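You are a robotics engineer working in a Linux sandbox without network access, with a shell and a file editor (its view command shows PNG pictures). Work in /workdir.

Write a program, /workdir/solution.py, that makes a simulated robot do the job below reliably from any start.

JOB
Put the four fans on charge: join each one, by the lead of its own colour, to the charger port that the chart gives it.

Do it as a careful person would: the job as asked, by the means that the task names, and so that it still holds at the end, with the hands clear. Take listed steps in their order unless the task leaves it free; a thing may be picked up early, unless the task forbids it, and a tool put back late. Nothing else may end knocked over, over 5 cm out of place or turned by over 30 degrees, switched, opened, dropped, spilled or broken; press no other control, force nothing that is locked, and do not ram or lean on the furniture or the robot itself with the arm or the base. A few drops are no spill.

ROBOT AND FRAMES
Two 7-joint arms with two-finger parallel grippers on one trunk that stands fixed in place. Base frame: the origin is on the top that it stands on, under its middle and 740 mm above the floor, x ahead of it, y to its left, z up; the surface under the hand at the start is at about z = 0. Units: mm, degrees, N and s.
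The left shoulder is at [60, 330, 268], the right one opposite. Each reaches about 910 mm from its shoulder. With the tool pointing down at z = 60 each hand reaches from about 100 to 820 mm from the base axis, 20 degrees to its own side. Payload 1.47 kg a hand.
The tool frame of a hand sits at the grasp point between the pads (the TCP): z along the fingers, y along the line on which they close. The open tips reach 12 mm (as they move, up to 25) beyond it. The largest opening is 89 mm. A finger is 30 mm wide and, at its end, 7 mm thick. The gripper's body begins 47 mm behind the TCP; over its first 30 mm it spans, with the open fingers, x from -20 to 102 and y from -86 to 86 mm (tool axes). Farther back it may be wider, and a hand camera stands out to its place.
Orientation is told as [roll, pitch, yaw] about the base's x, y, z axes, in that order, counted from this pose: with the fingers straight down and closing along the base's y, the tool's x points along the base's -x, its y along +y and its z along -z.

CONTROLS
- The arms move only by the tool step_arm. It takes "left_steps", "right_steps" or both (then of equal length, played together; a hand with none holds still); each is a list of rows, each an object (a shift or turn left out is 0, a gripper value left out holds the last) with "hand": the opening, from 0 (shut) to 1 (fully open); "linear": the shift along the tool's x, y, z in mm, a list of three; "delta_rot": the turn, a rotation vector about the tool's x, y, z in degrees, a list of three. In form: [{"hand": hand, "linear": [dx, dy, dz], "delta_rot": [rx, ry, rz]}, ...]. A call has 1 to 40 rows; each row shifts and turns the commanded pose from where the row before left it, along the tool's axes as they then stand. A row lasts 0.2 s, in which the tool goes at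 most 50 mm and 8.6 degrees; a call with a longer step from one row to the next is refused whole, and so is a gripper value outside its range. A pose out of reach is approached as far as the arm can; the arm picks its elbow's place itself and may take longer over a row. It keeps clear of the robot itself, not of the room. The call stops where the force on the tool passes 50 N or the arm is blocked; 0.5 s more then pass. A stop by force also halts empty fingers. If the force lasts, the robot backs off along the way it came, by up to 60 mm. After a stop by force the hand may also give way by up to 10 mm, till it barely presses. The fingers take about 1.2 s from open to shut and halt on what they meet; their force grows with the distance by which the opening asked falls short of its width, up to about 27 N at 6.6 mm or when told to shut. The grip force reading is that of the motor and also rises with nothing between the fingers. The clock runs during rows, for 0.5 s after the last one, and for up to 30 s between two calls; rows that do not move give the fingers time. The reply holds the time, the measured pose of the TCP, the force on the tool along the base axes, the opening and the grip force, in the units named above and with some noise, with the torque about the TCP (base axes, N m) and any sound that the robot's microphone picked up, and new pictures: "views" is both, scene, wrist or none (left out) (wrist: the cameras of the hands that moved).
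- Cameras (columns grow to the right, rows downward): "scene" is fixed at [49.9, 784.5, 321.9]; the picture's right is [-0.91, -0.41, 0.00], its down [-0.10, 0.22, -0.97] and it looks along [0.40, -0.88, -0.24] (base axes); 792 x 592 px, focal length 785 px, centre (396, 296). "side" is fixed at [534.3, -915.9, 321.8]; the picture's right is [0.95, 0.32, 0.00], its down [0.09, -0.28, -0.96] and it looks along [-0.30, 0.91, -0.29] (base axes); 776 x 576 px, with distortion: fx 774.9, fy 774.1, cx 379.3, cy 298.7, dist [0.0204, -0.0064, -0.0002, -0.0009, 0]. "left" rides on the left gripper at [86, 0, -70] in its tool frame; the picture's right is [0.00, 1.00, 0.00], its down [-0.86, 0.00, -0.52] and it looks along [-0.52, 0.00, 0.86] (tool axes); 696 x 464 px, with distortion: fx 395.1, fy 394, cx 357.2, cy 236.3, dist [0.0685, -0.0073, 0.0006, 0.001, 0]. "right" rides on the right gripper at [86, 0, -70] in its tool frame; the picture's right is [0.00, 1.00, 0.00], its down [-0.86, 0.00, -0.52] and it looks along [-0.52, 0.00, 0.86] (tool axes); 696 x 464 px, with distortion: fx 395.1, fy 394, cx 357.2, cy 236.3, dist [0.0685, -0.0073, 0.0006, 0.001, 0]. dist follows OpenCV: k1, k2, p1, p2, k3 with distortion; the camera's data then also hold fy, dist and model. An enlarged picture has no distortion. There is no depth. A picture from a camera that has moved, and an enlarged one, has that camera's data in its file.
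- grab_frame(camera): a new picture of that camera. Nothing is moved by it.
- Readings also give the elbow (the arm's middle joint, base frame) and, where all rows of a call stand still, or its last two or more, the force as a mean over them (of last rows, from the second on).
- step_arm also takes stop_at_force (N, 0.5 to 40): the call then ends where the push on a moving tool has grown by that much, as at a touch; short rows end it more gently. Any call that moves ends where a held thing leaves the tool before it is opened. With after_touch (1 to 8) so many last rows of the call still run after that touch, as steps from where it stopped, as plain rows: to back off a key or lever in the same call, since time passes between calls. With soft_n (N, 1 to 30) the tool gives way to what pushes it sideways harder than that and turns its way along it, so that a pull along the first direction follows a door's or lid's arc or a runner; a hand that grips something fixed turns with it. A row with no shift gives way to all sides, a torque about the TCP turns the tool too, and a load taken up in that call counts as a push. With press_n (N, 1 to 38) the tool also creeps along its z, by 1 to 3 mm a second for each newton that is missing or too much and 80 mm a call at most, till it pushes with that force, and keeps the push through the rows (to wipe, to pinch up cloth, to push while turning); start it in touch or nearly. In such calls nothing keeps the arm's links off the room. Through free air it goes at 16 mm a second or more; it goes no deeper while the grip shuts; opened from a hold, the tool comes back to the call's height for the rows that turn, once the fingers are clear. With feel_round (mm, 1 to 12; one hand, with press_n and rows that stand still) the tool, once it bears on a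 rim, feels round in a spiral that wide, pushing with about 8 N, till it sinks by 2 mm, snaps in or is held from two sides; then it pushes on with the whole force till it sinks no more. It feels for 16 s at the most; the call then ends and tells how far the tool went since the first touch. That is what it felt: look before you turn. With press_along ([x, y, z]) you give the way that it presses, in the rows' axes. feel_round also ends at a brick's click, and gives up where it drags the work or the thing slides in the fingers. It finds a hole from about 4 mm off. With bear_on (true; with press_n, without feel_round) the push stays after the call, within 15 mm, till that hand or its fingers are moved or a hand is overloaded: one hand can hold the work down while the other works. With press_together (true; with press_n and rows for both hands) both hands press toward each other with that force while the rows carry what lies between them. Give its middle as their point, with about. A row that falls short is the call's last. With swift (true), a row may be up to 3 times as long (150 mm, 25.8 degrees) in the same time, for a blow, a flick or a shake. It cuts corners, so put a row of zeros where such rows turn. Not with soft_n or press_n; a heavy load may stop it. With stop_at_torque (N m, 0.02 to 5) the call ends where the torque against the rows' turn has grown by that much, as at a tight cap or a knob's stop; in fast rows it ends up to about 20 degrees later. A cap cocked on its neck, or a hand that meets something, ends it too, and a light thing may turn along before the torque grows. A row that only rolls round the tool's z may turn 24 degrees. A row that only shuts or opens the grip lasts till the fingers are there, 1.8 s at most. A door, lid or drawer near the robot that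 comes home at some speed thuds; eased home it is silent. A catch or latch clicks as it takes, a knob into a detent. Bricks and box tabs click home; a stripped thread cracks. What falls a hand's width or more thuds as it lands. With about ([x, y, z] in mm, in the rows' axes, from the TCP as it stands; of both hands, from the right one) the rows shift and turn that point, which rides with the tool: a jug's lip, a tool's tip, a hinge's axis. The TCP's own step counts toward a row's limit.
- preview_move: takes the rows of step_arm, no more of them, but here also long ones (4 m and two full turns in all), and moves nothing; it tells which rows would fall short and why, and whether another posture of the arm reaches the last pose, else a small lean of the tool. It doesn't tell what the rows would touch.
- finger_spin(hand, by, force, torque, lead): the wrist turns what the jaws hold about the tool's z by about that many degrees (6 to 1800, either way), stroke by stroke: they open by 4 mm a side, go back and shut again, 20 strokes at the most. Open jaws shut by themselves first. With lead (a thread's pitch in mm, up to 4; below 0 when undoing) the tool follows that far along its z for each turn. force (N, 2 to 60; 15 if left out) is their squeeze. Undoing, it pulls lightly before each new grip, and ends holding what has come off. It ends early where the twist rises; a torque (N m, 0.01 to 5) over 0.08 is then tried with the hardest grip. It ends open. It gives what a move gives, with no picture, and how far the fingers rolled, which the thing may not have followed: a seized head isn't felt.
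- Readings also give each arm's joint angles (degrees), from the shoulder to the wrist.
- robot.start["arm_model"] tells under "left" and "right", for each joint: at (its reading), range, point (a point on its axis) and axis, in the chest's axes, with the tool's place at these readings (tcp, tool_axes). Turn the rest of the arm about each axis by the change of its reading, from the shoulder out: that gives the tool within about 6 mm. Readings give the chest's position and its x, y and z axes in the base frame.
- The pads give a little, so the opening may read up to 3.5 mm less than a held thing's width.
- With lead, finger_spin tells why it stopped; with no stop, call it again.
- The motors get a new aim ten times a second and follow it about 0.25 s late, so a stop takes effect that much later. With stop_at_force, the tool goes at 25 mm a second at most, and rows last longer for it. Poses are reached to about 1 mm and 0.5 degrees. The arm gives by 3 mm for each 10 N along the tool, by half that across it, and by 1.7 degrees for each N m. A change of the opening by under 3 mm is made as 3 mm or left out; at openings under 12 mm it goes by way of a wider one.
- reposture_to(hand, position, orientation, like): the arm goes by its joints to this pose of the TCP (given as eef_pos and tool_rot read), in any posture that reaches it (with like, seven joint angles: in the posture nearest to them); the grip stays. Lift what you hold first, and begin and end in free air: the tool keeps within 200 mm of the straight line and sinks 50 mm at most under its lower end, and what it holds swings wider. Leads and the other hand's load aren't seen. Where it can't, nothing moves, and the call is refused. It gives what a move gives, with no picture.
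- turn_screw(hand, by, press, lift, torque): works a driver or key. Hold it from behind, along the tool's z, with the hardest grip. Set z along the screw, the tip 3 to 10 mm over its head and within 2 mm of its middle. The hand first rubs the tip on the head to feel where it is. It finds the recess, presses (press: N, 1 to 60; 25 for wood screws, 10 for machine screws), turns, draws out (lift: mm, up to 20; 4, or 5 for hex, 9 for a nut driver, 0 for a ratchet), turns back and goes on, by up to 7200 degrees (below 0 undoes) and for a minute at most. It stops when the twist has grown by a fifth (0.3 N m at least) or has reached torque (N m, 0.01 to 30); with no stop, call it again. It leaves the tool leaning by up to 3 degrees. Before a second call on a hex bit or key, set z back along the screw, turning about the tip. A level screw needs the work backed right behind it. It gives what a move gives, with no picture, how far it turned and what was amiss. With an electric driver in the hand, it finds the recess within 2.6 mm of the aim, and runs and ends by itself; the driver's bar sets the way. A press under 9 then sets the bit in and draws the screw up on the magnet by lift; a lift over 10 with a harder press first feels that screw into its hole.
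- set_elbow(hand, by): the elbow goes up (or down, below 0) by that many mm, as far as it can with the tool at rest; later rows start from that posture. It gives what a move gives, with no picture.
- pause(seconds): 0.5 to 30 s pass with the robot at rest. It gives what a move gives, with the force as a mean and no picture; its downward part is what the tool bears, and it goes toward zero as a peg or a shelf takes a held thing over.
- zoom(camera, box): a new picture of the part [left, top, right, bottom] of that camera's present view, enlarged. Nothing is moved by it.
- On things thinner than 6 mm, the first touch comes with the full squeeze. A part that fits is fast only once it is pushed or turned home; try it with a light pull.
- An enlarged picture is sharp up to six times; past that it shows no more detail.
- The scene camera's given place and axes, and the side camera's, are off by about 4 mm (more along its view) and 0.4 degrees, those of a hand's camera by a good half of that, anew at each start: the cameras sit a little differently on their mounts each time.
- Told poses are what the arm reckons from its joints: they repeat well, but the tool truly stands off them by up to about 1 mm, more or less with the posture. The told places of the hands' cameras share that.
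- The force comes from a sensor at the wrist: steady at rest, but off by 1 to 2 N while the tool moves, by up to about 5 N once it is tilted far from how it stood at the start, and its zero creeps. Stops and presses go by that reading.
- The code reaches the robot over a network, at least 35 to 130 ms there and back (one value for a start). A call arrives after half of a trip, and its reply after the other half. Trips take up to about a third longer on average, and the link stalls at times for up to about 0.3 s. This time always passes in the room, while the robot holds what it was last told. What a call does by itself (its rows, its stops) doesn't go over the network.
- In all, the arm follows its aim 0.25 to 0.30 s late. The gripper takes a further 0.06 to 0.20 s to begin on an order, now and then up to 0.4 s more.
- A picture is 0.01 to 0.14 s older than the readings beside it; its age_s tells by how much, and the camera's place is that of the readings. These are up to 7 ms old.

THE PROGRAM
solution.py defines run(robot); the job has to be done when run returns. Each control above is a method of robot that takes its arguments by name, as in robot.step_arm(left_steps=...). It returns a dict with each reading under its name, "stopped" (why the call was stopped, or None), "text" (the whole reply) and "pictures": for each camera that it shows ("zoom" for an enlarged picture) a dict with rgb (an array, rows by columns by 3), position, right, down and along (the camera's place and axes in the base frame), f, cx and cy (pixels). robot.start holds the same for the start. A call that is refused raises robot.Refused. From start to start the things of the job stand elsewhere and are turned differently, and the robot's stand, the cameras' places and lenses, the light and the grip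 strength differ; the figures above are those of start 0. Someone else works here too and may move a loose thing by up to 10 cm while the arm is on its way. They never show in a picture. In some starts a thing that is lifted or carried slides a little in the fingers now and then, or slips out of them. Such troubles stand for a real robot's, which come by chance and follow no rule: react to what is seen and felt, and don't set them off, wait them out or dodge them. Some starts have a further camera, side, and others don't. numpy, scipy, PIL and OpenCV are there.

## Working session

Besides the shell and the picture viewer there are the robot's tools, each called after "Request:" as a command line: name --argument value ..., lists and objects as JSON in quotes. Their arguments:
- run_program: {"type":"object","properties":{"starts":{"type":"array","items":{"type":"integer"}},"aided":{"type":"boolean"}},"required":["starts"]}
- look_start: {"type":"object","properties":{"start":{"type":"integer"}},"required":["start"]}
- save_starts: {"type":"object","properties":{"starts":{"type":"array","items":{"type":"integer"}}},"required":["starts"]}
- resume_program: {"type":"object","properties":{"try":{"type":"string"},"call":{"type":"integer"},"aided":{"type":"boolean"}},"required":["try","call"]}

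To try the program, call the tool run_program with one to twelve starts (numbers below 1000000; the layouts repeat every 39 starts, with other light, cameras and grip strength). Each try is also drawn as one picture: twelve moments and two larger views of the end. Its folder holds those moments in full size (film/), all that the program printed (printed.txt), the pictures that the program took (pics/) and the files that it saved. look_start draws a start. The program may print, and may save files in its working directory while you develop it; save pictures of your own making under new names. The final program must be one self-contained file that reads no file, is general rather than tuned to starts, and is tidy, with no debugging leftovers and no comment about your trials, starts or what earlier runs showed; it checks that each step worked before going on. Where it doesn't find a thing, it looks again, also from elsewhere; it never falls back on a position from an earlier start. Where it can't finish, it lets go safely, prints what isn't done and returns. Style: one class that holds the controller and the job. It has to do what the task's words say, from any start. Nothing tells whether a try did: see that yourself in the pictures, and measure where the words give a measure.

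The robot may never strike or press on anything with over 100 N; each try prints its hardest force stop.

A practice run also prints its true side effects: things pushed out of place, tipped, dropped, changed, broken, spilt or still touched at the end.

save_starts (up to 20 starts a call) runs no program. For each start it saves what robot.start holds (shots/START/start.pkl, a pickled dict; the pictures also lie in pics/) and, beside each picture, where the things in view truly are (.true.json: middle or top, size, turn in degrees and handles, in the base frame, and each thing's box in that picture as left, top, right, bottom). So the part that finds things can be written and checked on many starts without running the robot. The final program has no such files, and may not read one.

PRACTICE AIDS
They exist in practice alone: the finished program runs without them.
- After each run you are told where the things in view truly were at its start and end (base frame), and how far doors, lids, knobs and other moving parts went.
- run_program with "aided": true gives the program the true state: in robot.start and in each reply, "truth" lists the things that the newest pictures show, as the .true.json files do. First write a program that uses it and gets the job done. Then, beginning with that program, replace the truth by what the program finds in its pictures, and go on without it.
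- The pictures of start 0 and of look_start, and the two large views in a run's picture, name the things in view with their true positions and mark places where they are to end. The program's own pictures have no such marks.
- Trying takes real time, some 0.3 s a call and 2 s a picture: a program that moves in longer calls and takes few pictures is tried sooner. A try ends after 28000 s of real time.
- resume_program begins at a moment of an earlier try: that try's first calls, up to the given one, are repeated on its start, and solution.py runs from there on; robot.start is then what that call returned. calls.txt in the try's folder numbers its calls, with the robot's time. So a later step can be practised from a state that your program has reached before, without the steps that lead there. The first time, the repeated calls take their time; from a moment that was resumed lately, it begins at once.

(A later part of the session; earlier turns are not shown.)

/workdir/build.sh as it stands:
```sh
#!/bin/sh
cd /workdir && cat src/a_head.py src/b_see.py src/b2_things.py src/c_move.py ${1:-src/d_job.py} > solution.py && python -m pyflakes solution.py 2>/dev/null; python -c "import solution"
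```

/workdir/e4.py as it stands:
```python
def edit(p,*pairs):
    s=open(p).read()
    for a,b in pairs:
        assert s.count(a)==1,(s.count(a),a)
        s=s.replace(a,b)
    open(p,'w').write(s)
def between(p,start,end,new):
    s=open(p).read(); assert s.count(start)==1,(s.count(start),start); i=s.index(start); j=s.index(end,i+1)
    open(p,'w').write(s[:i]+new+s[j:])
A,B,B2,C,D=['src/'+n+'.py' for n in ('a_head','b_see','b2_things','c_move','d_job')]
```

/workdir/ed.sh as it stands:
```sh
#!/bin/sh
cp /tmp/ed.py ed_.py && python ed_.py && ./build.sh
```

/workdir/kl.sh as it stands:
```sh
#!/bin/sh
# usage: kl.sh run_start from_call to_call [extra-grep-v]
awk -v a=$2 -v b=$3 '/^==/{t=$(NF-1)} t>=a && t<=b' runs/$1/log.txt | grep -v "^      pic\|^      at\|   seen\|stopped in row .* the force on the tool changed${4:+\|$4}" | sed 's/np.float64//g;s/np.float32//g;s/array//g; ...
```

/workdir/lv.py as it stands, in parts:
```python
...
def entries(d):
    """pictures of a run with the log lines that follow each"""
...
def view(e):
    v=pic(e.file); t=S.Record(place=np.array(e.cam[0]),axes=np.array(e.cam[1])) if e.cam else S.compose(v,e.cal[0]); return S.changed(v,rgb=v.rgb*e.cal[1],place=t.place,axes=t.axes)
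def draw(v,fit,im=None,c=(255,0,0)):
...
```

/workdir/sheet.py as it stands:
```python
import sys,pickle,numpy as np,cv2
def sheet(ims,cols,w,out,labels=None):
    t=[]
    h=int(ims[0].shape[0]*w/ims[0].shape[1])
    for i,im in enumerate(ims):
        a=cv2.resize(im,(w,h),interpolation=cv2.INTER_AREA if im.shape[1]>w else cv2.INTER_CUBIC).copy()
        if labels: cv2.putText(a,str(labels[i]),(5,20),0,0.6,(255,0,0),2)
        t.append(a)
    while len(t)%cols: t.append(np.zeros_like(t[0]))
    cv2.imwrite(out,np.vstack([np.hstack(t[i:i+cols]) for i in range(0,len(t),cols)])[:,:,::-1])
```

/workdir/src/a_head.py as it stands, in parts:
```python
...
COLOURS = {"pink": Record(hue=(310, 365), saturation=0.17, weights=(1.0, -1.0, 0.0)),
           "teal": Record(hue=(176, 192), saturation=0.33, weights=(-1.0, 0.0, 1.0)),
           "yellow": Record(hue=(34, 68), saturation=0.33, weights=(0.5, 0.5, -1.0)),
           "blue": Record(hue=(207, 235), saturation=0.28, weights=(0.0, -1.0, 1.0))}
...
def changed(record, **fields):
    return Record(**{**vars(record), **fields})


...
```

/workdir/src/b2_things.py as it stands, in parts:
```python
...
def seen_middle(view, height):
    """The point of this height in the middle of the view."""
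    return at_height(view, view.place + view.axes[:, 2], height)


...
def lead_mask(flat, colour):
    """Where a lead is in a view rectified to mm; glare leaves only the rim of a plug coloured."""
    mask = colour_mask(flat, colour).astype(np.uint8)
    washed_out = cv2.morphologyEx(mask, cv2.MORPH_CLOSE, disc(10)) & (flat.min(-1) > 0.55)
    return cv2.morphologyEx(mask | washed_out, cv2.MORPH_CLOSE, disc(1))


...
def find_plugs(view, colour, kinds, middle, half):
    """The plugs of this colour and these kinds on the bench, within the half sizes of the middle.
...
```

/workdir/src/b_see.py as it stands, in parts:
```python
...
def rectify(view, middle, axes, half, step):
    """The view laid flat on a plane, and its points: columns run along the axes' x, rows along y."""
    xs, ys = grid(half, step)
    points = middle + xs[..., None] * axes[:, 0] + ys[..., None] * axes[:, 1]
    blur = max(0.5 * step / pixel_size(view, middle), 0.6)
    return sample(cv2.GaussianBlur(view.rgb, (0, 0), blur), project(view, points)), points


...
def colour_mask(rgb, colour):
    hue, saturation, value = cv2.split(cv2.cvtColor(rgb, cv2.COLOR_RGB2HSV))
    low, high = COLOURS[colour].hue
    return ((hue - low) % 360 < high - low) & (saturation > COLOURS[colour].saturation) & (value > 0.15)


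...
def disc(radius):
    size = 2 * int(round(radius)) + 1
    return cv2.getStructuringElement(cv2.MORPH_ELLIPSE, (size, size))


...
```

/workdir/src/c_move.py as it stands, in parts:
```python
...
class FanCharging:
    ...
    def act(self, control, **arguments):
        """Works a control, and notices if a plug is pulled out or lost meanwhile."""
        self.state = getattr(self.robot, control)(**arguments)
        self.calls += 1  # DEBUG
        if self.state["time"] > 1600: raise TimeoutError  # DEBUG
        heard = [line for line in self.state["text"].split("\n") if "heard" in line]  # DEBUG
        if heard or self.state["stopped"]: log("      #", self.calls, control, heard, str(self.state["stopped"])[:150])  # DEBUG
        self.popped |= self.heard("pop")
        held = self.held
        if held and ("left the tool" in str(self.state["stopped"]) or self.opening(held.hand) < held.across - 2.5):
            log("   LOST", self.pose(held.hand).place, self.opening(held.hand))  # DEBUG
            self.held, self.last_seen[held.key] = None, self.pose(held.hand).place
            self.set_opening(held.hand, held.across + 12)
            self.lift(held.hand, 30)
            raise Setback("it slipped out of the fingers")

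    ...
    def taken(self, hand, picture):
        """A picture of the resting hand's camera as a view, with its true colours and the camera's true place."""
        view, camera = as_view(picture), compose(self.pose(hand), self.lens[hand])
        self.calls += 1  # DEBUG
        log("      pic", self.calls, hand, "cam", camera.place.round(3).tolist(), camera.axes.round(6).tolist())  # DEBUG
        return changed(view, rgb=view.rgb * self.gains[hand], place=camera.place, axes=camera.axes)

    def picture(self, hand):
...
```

View /workdir/v/o.png

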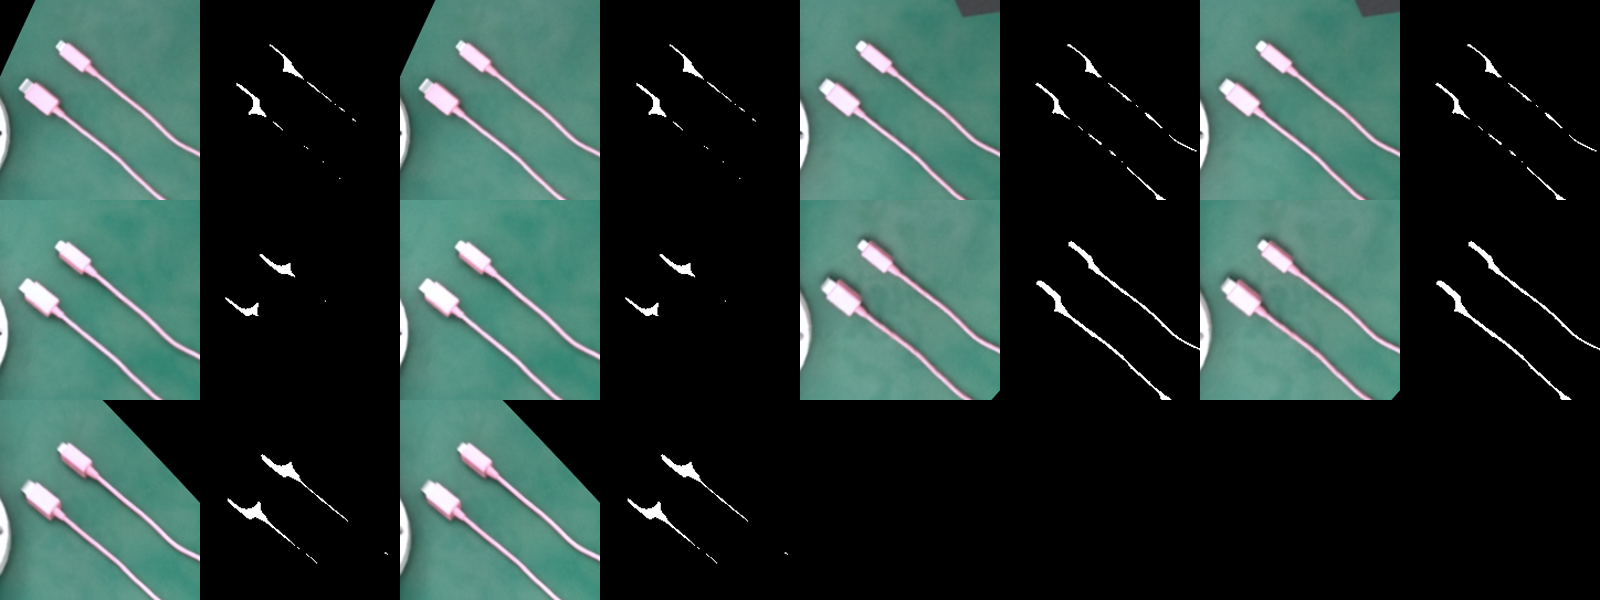

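```bash
cd /workdir; cat > a_.py <<'EOF'
from lv import *
from sheet import sheet
import sys
old=S.lead_mask
def new(flat,colour):
    mask = S.colour_mask(flat, colour).astype(np.uint8)
    pale = (flat.min(-1) > 0.55).astype(np.uint8)
    broad = cv2.dilate(cv2.morphologyEx(pale, cv2.MORPH_OPEN, S.disc(12)), S.disc(3))
    glare = cv2.dilate(np.uint8((flat.max(-1) > 0.96) & (broad == 0)), S.disc(2)) & cv2.dilate(mask, S.disc(17))
    washed_out = (cv2.morphologyEx(mask, cv2.MORPH_CLOSE, S.disc(10)) | glare) & pale
    return cv2.morphologyEx(mask | washed_out, cv2.MORPH_CLOSE, S.disc(1))
def det(v,c):
    return [p for p in S.find_plugs(v,c,['small','large'],S.seen_middle(v,0),(380,400))]
def fmt(P): return [(p.kind[0],int(p.flat),p.place[:2].round().tolist(),round(float(p.support),2)) for p in P]
E=[e for e in entries('runs/017_start24') if e.key==('pink','small')][:5]
ims=[]
for e in E:
    v=view(e)
    S.lead_mask=new
    flat,points=S.rectify(v,np.array([205,300,6.75]),np.eye(3),(90,90),1.0)
    ims+= [np.clip(flat*255,0,255).astype(np.uint8), np.dstack([new(flat,'pink')*255]*3).astype(np.uint8)]
    print(fmt(det(v,'pink')))
sheet(ims,6,200,'v/o.png',['']*len(ims))
n=same=0
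for d in sorted(glob.glob('runs/017_*')+glob.glob('runs/016_*')):
    for e in entries(d):
        if e.key and 'zoom' not in e.file and any('seen' in l for l in e.lines[:1]):
            v=view(e); R=[]
            for f in (old,new):
                S.lead_mask=f; R.append([p for p in det(v,e.key[0]) if p.support>0.75])
            n+=1
            a,b=[sorted((p.kind,p.flat,*(p.place[:2]/3).round()) for p in P) for P in R]
            if len(a)==len(b) and all(x[:2]==y[:2] and abs(x[2]-y[2])+abs(x[3]-y[3])<=2 for x,y in zip(a,b)): same+=1
            else: print(e.file,e.key,fmt(R[0]),fmt(R[1]),flush=True)
print(n,same)
EOF
timeout 560 python a_.py
```

```text
[('s', 1, [173.0, 252.0], 0.55), ('l', 1, [142.0, 290.0], 0.68)]
[('l', 1, [174.0, 253.0], 0.6)]
[]
[('s', 1, [173.0, 254.0], 0.63)]
[('s', 1, [173.0, 254.0], 0.64)]
runs/016_start1/pics/030_left.png ('teal', 'small') [('s', 1, [177.0, 200.0], 0.86), ('l', 1, [162.0, 245.0], 0.88)] [('s', 1, [177.0, 200.0], 0.86)]
runs/016_start1/pics/088_left.png ('teal', 'large') [('l', 1, [163.0, 246.0], 0.97)] []
runs/016_start1/pics/254_right.png ('yellow', 'large') [('l', 1, [205.0, -190.0], 0.76)] []
runs/016_start1/pics/615_left.png ('pink', 'small') [('s', 1, [316.0, 435.0], 1.0), ('l', 1, [314.0, 483.0], 1.0)] [('s', 1, [316.0, 435.0], 1.0)]
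runs/016_start16/pics/506_left.png ('teal', 'small') [('s', 1, [129.0, 255.0], 0.96), ('l', 1, [159.0, 293.0], 0.93)] [('s', 1, [129.0, 255.0], 0.97)]
runs/016_start16/pics/560_left.png ('teal', 'large') [('l', 1, [162.0, 292.0], 1.0)] []
runs/016_start16/pics/614_left.png ('pink', 'small') [('s', 1, [188.0, 359.0], 1.0), ('l', 1, [210.0, 401.0], 1.0)] [('s', 1, [188.0, 359.0], 1.0)]
runs/016_start2/pics/500_left.png ('pink', 'small') [] [('s', 1, [201.0, 369.0], 0.8)]
runs/016_start2/pics/518_left.png ('pink', 'small') [] [('s', 1, [171.0, 366.0], 0.84)]
runs/016_start2/pics/553_left.png ('pink', 'large') [('s', 1, [174.0, 365.0], 0.94)] [('s', 1, [202.0, 369.0], 0.86)]
runs/016_start2/pics/615_left.png ('pink', 'large') [('s', 1, [174.0, 364.0], 0.95)] [('s', 1, [202.0, 368.0], 0.86)]
runs/016_start2/pics/679_left.png ('pink', 'large') [('s', 1, [174.0, 365.0], 0.95)] [('s', 1, [202.0, 369.0], 0.86)]
runs/016_start21/pics/155_left.png ('teal', 'large') [('l', 1, [175.0, 327.0], 0.97)] []
runs/016_start21/pics/608_left.png ('pink', 'small') [('s', 1, [176.0, 425.0], 1.0), ('l', 1, [50.0, 463.0], 1.0)] [('s', 1, [202.0, 414.0], 0.94), ('l', 1, [50.0, 463.0], 1.0)]
runs/016_start21/pics/748_left.png ('pink', 'small') [('s', 1, [181.0, 431.0], 1.0)] [('s', 1, [171.0, 405.0], 0.94)]
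runs/016_start23/pics/302_left.png ('teal', 'large') [('l', 1, [391.0, 520.0], 1.0)] []
runs/016_start23/pics/633_left.png ('pink', 'large') [('l', 1, [146.0, 485.0], 0.98)] []
runs/016_start23/pics/662_right.png ('blue', 'small') [('l', 1, [262.0, -84.0], 1.0)] []
runs/016_start23/pics/677_right.png ('blue', 'small') [('l', 1, [263.0, -86.0], 1.0), ('s', 1, [302.0, 6.0], 0.99)] [('s', 1, [302.0, 6.0], 0.99)]
runs/016_start3/pics/090_left.png ('teal', 'large') [('l', 1, [220.0, 313.0], 0.95)] []
runs/016_start3/pics/721_left.png ('pink', 'small') [('s', 1, [217.0, 438.0], 1.0), ('l', 1, [203.0, 484.0], 1.0)] [('s', 1, [217.0, 438.0], 1.0)]
runs/016_start6/pics/028_left.png ('teal', 'small') [('s', 1, [235.0, 293.0], 1.0), ('l', 1, [239.0, 341.0], 0.97)] [('s', 1, [235.0, 293.0], 1.0)]
runs/016_start6/pics/570_right.png ('blue', 'small') [('l', 1, [418.0, -379.0], 0.94), ('s', 1, [404.0, -398.0], 0.91)] [('s', 1, [432.0, -398.0], 0.86)]
runs/016_start6/pics/733_left.png ('pink', 'small') [('s', 1, [192.0, 439.0], 0.87), ('l', 1, [166.0, 479.0], 0.83)] [('s', 1, [215.0, 454.0], 0.88)]
runs/016_start8/pics/204_left.png ('teal', 'small') [('s', 1, [241.0, 151.0], 0.87), ('l', 1, [254.0, 197.0], 0.91)] [('s', 1, [241.0, 151.0], 0.87)]
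runs/016_start8/pics/261_left.png ('teal', 'large') [('l', 1, [255.0, 198.0], 1.0)] []
runs/016_start8/pics/316_left.png ('pink', 'small') [('s', 1, [152.0, 320.0], 1.0), ('l', 1, [175.0, 362.0], 1.0)] [('s', 1, [152.0, 320.0], 1.0)]
runs/016_start8/pics/420_right.png ('blue', 'small') [('s', 1, [334.0, -461.0], 1.0), ('l', 1, [313.0, -417.0], 1.0)] [('s', 1, [334.0, -461.0], 1.0)]
runs/017_start10/pics/055_left.png ('pink', 'small') [('s', 1, [102.0, 155.0], 0.91), ('l', 1, [129.0, 195.0], 0.87)] [('s', 1, [102.0, 155.0], 0.91)]
runs/017_start10/pics/140_left.png ('pink', 'large') [('l', 1, [130.0, 195.0], 0.84)] []
runs/017_start10/pics/602_left.png ('teal', 'small') [('s', 1, [216.0, 134.0], 0.84), ('l', 1, [227.0, 181.0], 0.89)] [('s', 1, [216.0, 134.0], 0.84)]
runs/017_start10/pics/646_left.png ('teal', 'large') [('l', 1, [226.0, 183.0], 1.0)] []
runs/017_start10/pics/804_right.png ('blue', 'large') [('l', 1, [319.0, -457.0], 0.99)] [('l', 1, [333.0, -432.0], 1.0)]
runs/017_start16/pics/185_left.png ('teal', 'small') [('s', 1, [129.0, 254.0], 0.99), ('l', 1, [159.0, 292.0], 0.97)] [('s', 1, [129.0, 254.0], 0.99)]
```

View /workdir/v/o.png

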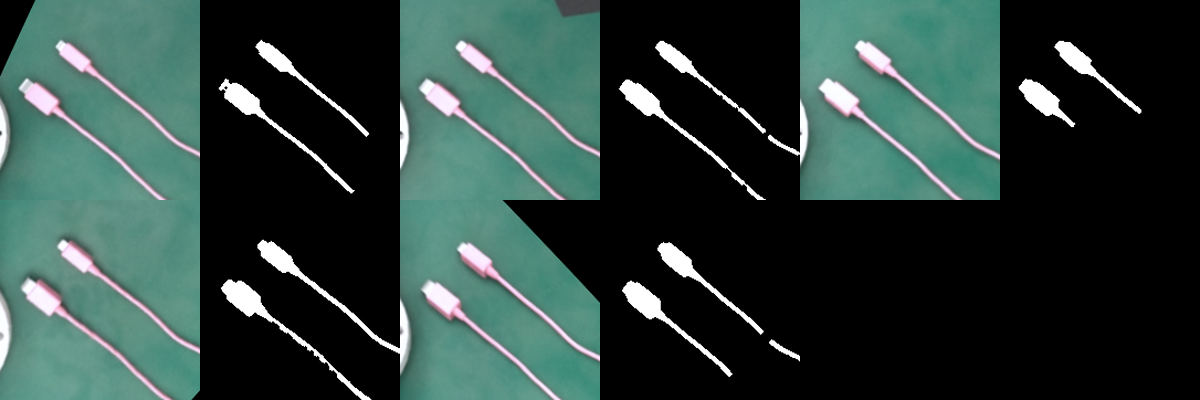

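```bash
cd /workdir; cat > a_.py <<'EOF'
from lv import *
from sheet import sheet
import sys
old=S.lead_mask
def new(flat,colour):
    hue, saturation, value = cv2.split(cv2.cvtColor(flat, cv2.COLOR_RGB2HSV))
    low, high = S.COLOURS[colour].hue
    if colour=='pink': low=292
    mask = (((hue - low) % 360 < high - low) & (saturation > S.COLOURS[colour].saturation*np.where(value>0.95,0.3,1)) & (value > 0.15)).astype(np.uint8)
    washed_out = cv2.morphologyEx(mask, cv2.MORPH_CLOSE, S.disc(10)) & (flat.min(-1) > 0.55)
    return cv2.morphologyEx(mask | washed_out, cv2.MORPH_CLOSE, S.disc(1))
def det(v,c):
    return [p for p in S.find_plugs(v,c,['small','large'],S.seen_middle(v,0),(380,400))]
def fmt(P): return [(p.kind[0],int(p.flat),p.place[:2].round().tolist(),round(float(p.support),2)) for p in P]
def norm(e):
    v=view(e); return S.changed(v,rgb=np.minimum(v.rgb/e.cal[1].min(),1))
E=[e for e in entries('runs/017_start24') if e.key==('pink','small')][:5]
ims=[]
for e in E:
    v=norm(e)
    S.lead_mask=new
    flat,points=S.rectify(v,np.array([205,300,6.75]),np.eye(3),(90,90),1.0)
    ims+= [np.clip(flat*255,0,255).astype(np.uint8), np.dstack([new(flat,'pink')*255]*3).astype(np.uint8)]
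    print(fmt(det(v,'pink')))
sheet(ims,6,200,'v/o.png',['']*len(ims))
n=same=0
for d in sorted(glob.glob('runs/017_*')+glob.glob('runs/016_*')):
    for e in entries(d):
        if e.key and 'zoom' not in e.file and any('seen' in l for l in e.lines[:1]):
            R=[]
            for f,v in ((old,view(e)),(new,norm(e))):
                S.lead_mask=f; R.append([p for p in det(v,e.key[0]) if p.support>0.75])
            n+=1
            a,b=[sorted((p.kind,p.flat,*(p.place[:2]/3).round()) for p in P) for P in R]
            if len(a)==len(b) and all(x[:2]==y[:2] and abs(x[2]-y[2])+abs(x[3]-y[3])<=2 for x,y in zip(a,b)): same+=1
            else: print(e.file,e.key,fmt(R[0]),fmt(R[1]),flush=True)
    print(d,n,same,flush=True)
EOF
timeout 570 python a_.py; ./kl.sh 017_start24 1333 1334 "feed\|   push \|slot" | head -20
```

```text
[('s', 1, [173.0, 252.0], 0.55), ('l', 1, [142.0, 290.0], 0.67)]
[('l', 1, [174.0, 253.0], 0.59), ('s', 1, [144.0, 290.0], 0.6)]
[]
[('s', 1, [173.0, 254.0], 0.62), ('l', 1, [144.0, 291.0], 0.64)]
[('s', 1, [173.0, 253.0], 0.68)]
runs/016_start0 12 12
runs/016_start1/pics/308_right.png ('blue', 'small') [('s', 1, [156.0, -396.0], 0.99), ('l', 1, [154.0, -348.0], 0.89)] []
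runs/016_start1/pics/387_right.png ('blue', 'large') [('l', 1, [156.0, -355.0], 0.89)] []
runs/016_start1 23 21
runs/016_start11 33 31
runs/016_start16 42 40
runs/016_start2/pics/500_left.png ('pink', 'small') [] [('s', 1, [173.0, 365.0], 0.8)]
runs/016_start2/pics/518_left.png ('pink', 'small') [] [('s', 1, [171.0, 366.0], 0.84)]
runs/016_start2 69 65
runs/016_start21 86 82
runs/016_start23/pics/677_right.png ('blue', 'small') [('l', 1, [263.0, -86.0], 1.0), ('s', 1, [302.0, 6.0], 0.99)] [('s', 1, [302.0, 6.0], 1.0)]
runs/016_start23 99 94
runs/016_start3 109 104
runs/016_start6/pics/264_right.png ('blue', 'small') [('l', 1, [281.0, -222.0], 0.77)] []
runs/016_start6/pics/570_right.png ('blue', 'small') [('l', 1, [418.0, -379.0], 0.94), ('s', 1, [404.0, -398.0], 0.91)] [('s', 1, [432.0, -398.0], 0.86), ('l', 1, [418.0, -379.0], 0.95)]
runs/016_start6 123 116
runs/016_start8 136 129
runs/017_start10 153 146
runs/017_start16/pics/619_right.png ('yellow', 'large') [('l', 1, [207.0, -363.0], 0.77)] []
runs/017_start16 167 159
runs/017_start18 180 172
runs/017_start2 190 182
== ('pink', 'small') 909 1333.9 139.59
 plan left 27.0 1.22 [ 74. -42. -98. 154. -8. 79. -136.] [117. -34. -66. 141. -68. 57. -87.]
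 lying True 0.9
 close small True [172.56 253.26 4.59] -141.03 -0.05 0.9
 touch [-0.23 0.2 -0.93] [ 0.8 0.3 -1.1]
 shut [-0.23 0.2 0.37] [ 0.5 0.1 -1.3] 12.9
 tight [ 0.18 -0.07 0.02] 0.62 (([-16.01, 0.63, -0.14]), 90)
 socket [431.36 58.92 43.04] False
 tight [-0.97 0.66 0.01] 0.54 (([-15.7 , -1.32, -0.32]), 1)
 # 957 step_arm ['heard: snap'] None
 pushed [ 0. -0.5] True -0.08 1.37 13.4 -7.03 [ 0.09 -0.09 -0.13] 0.5
 depth -0.09 {'left': (-0.2549074199879033), 'right': (-1.3105419369283613)}
```

```bash
cd /workdir; cat > /tmp/ed.py <<'EOF'
from e4 import *
edit(B2,
('''    mask = colour_mask(flat, colour).astype(np.uint8)
    washed_out''','''    red, green, blue = cv2.split(flat)
    faded_pink = (colour == "pink") & (green > 0.75) & (np.minimum(red, blue) > 1.045 * green)
    mask = np.uint8(colour_mask(flat, colour) | faded_pink)
    washed_out'''))
edit(C,
('''        return changed(view, rgb=view.rgb * self.gains[hand], place=camera.place, axes=camera.axes)
''','''        rgb = np.minimum(view.rgb * self.gains[hand], self.gains[hand].min())
        return changed(view, rgb=rgb, place=camera.place, axes=camera.axes)
'''))
EOF
./ed.sh
sed -i 's/return S.changed(v,rgb=v.rgb\*e.cal\[1\],/return S.changed(v,rgb=np.minimum(v.rgb*e.cal[1],e.cal[1].min()),/' lv.py
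cat > a_.py <<'EOF'
from lv import *
new=S.lead_mask
def old(flat,colour):
    mask = S.colour_mask(flat, colour).astype(np.uint8)
    washed_out = cv2.morphologyEx(mask, cv2.MORPH_CLOSE, S.disc(10)) & (flat.min(-1) > 0.55)
    return cv2.morphologyEx(mask | washed_out, cv2.MORPH_CLOSE, S.disc(1))
def det(v,c):
    return [p for p in S.find_plugs(v,c,['small','large'],S.seen_middle(v,0),(380,400))]
def fmt(P): return [(p.kind[0],int(p.flat),p.place[:2].round().tolist(),round(float(p.support),2)) for p in P]
E=[e for e in entries('runs/017_start24') if e.key==('pink','small')][:5]
for e in E: print(fmt(det(view(e),'pink')))
n=same=0
for d in sorted(glob.glob('runs/017_*')+glob.glob('runs/016_*')):
    for e in entries(d):
        if e.key and e.key[0]=='pink' and 'zoom' not in e.file and any('seen' in l for l in e.lines[:1]):
            R=[]; v=view(e)
            for f in (old,new):
                S.lead_mask=f; R.append([p for p in det(v,e.key[0]) if p.support>0.75])
            n+=1
            a,b=[sorted((p.kind,p.flat,*(p.place[:2]/3).round()) for p in P) for P in R]
            if len(a)==len(b) and all(x[:2]==y[:2] and abs(x[2]-y[2])+abs(x[3]-y[3])<=2 for x,y in zip(a,b)): same+=1
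            else: print(e.file,e.key,fmt(R[0]),fmt(R[1]),flush=True)
print(n,same,flush=True)
EOF
timeout 570 python a_.py
```

```text
[('s', 1, [173.0, 252.0], 0.55), ('l', 1, [142.0, 290.0], 0.68)]
[('l', 1, [174.0, 253.0], 0.59), ('s', 1, [144.0, 290.0], 0.6)]
[]
[('s', 1, [173.0, 254.0], 0.63), ('l', 1, [143.0, 292.0], 0.63)]
[('s', 1, [172.0, 253.0], 0.62), ('l', 1, [143.0, 291.0], 0.55)]
runs/016_start2/pics/500_left.png ('pink', 'small') [] [('s', 1, [173.0, 365.0], 0.79)]
runs/016_start2/pics/518_left.png ('pink', 'small') [] [('s', 1, [171.0, 366.0], 0.84)]
runs/016_start23/pics/621_left.png ('pink', 'large') [('l', 1, [147.0, 483.0], 0.77)] []
runs/017_start24/pics/1083_left.png ('pink', 'large') [('l', 1, [180.0, 248.0], 0.8)] []
104 100
```

```bash
cd /workdir; sed -i 's/self.state\["time"\] > 1600/self.state["time"] > 1900/' src/c_move.py; ./build.sh; cp -r src src_v5
```

```text
(no output)
```

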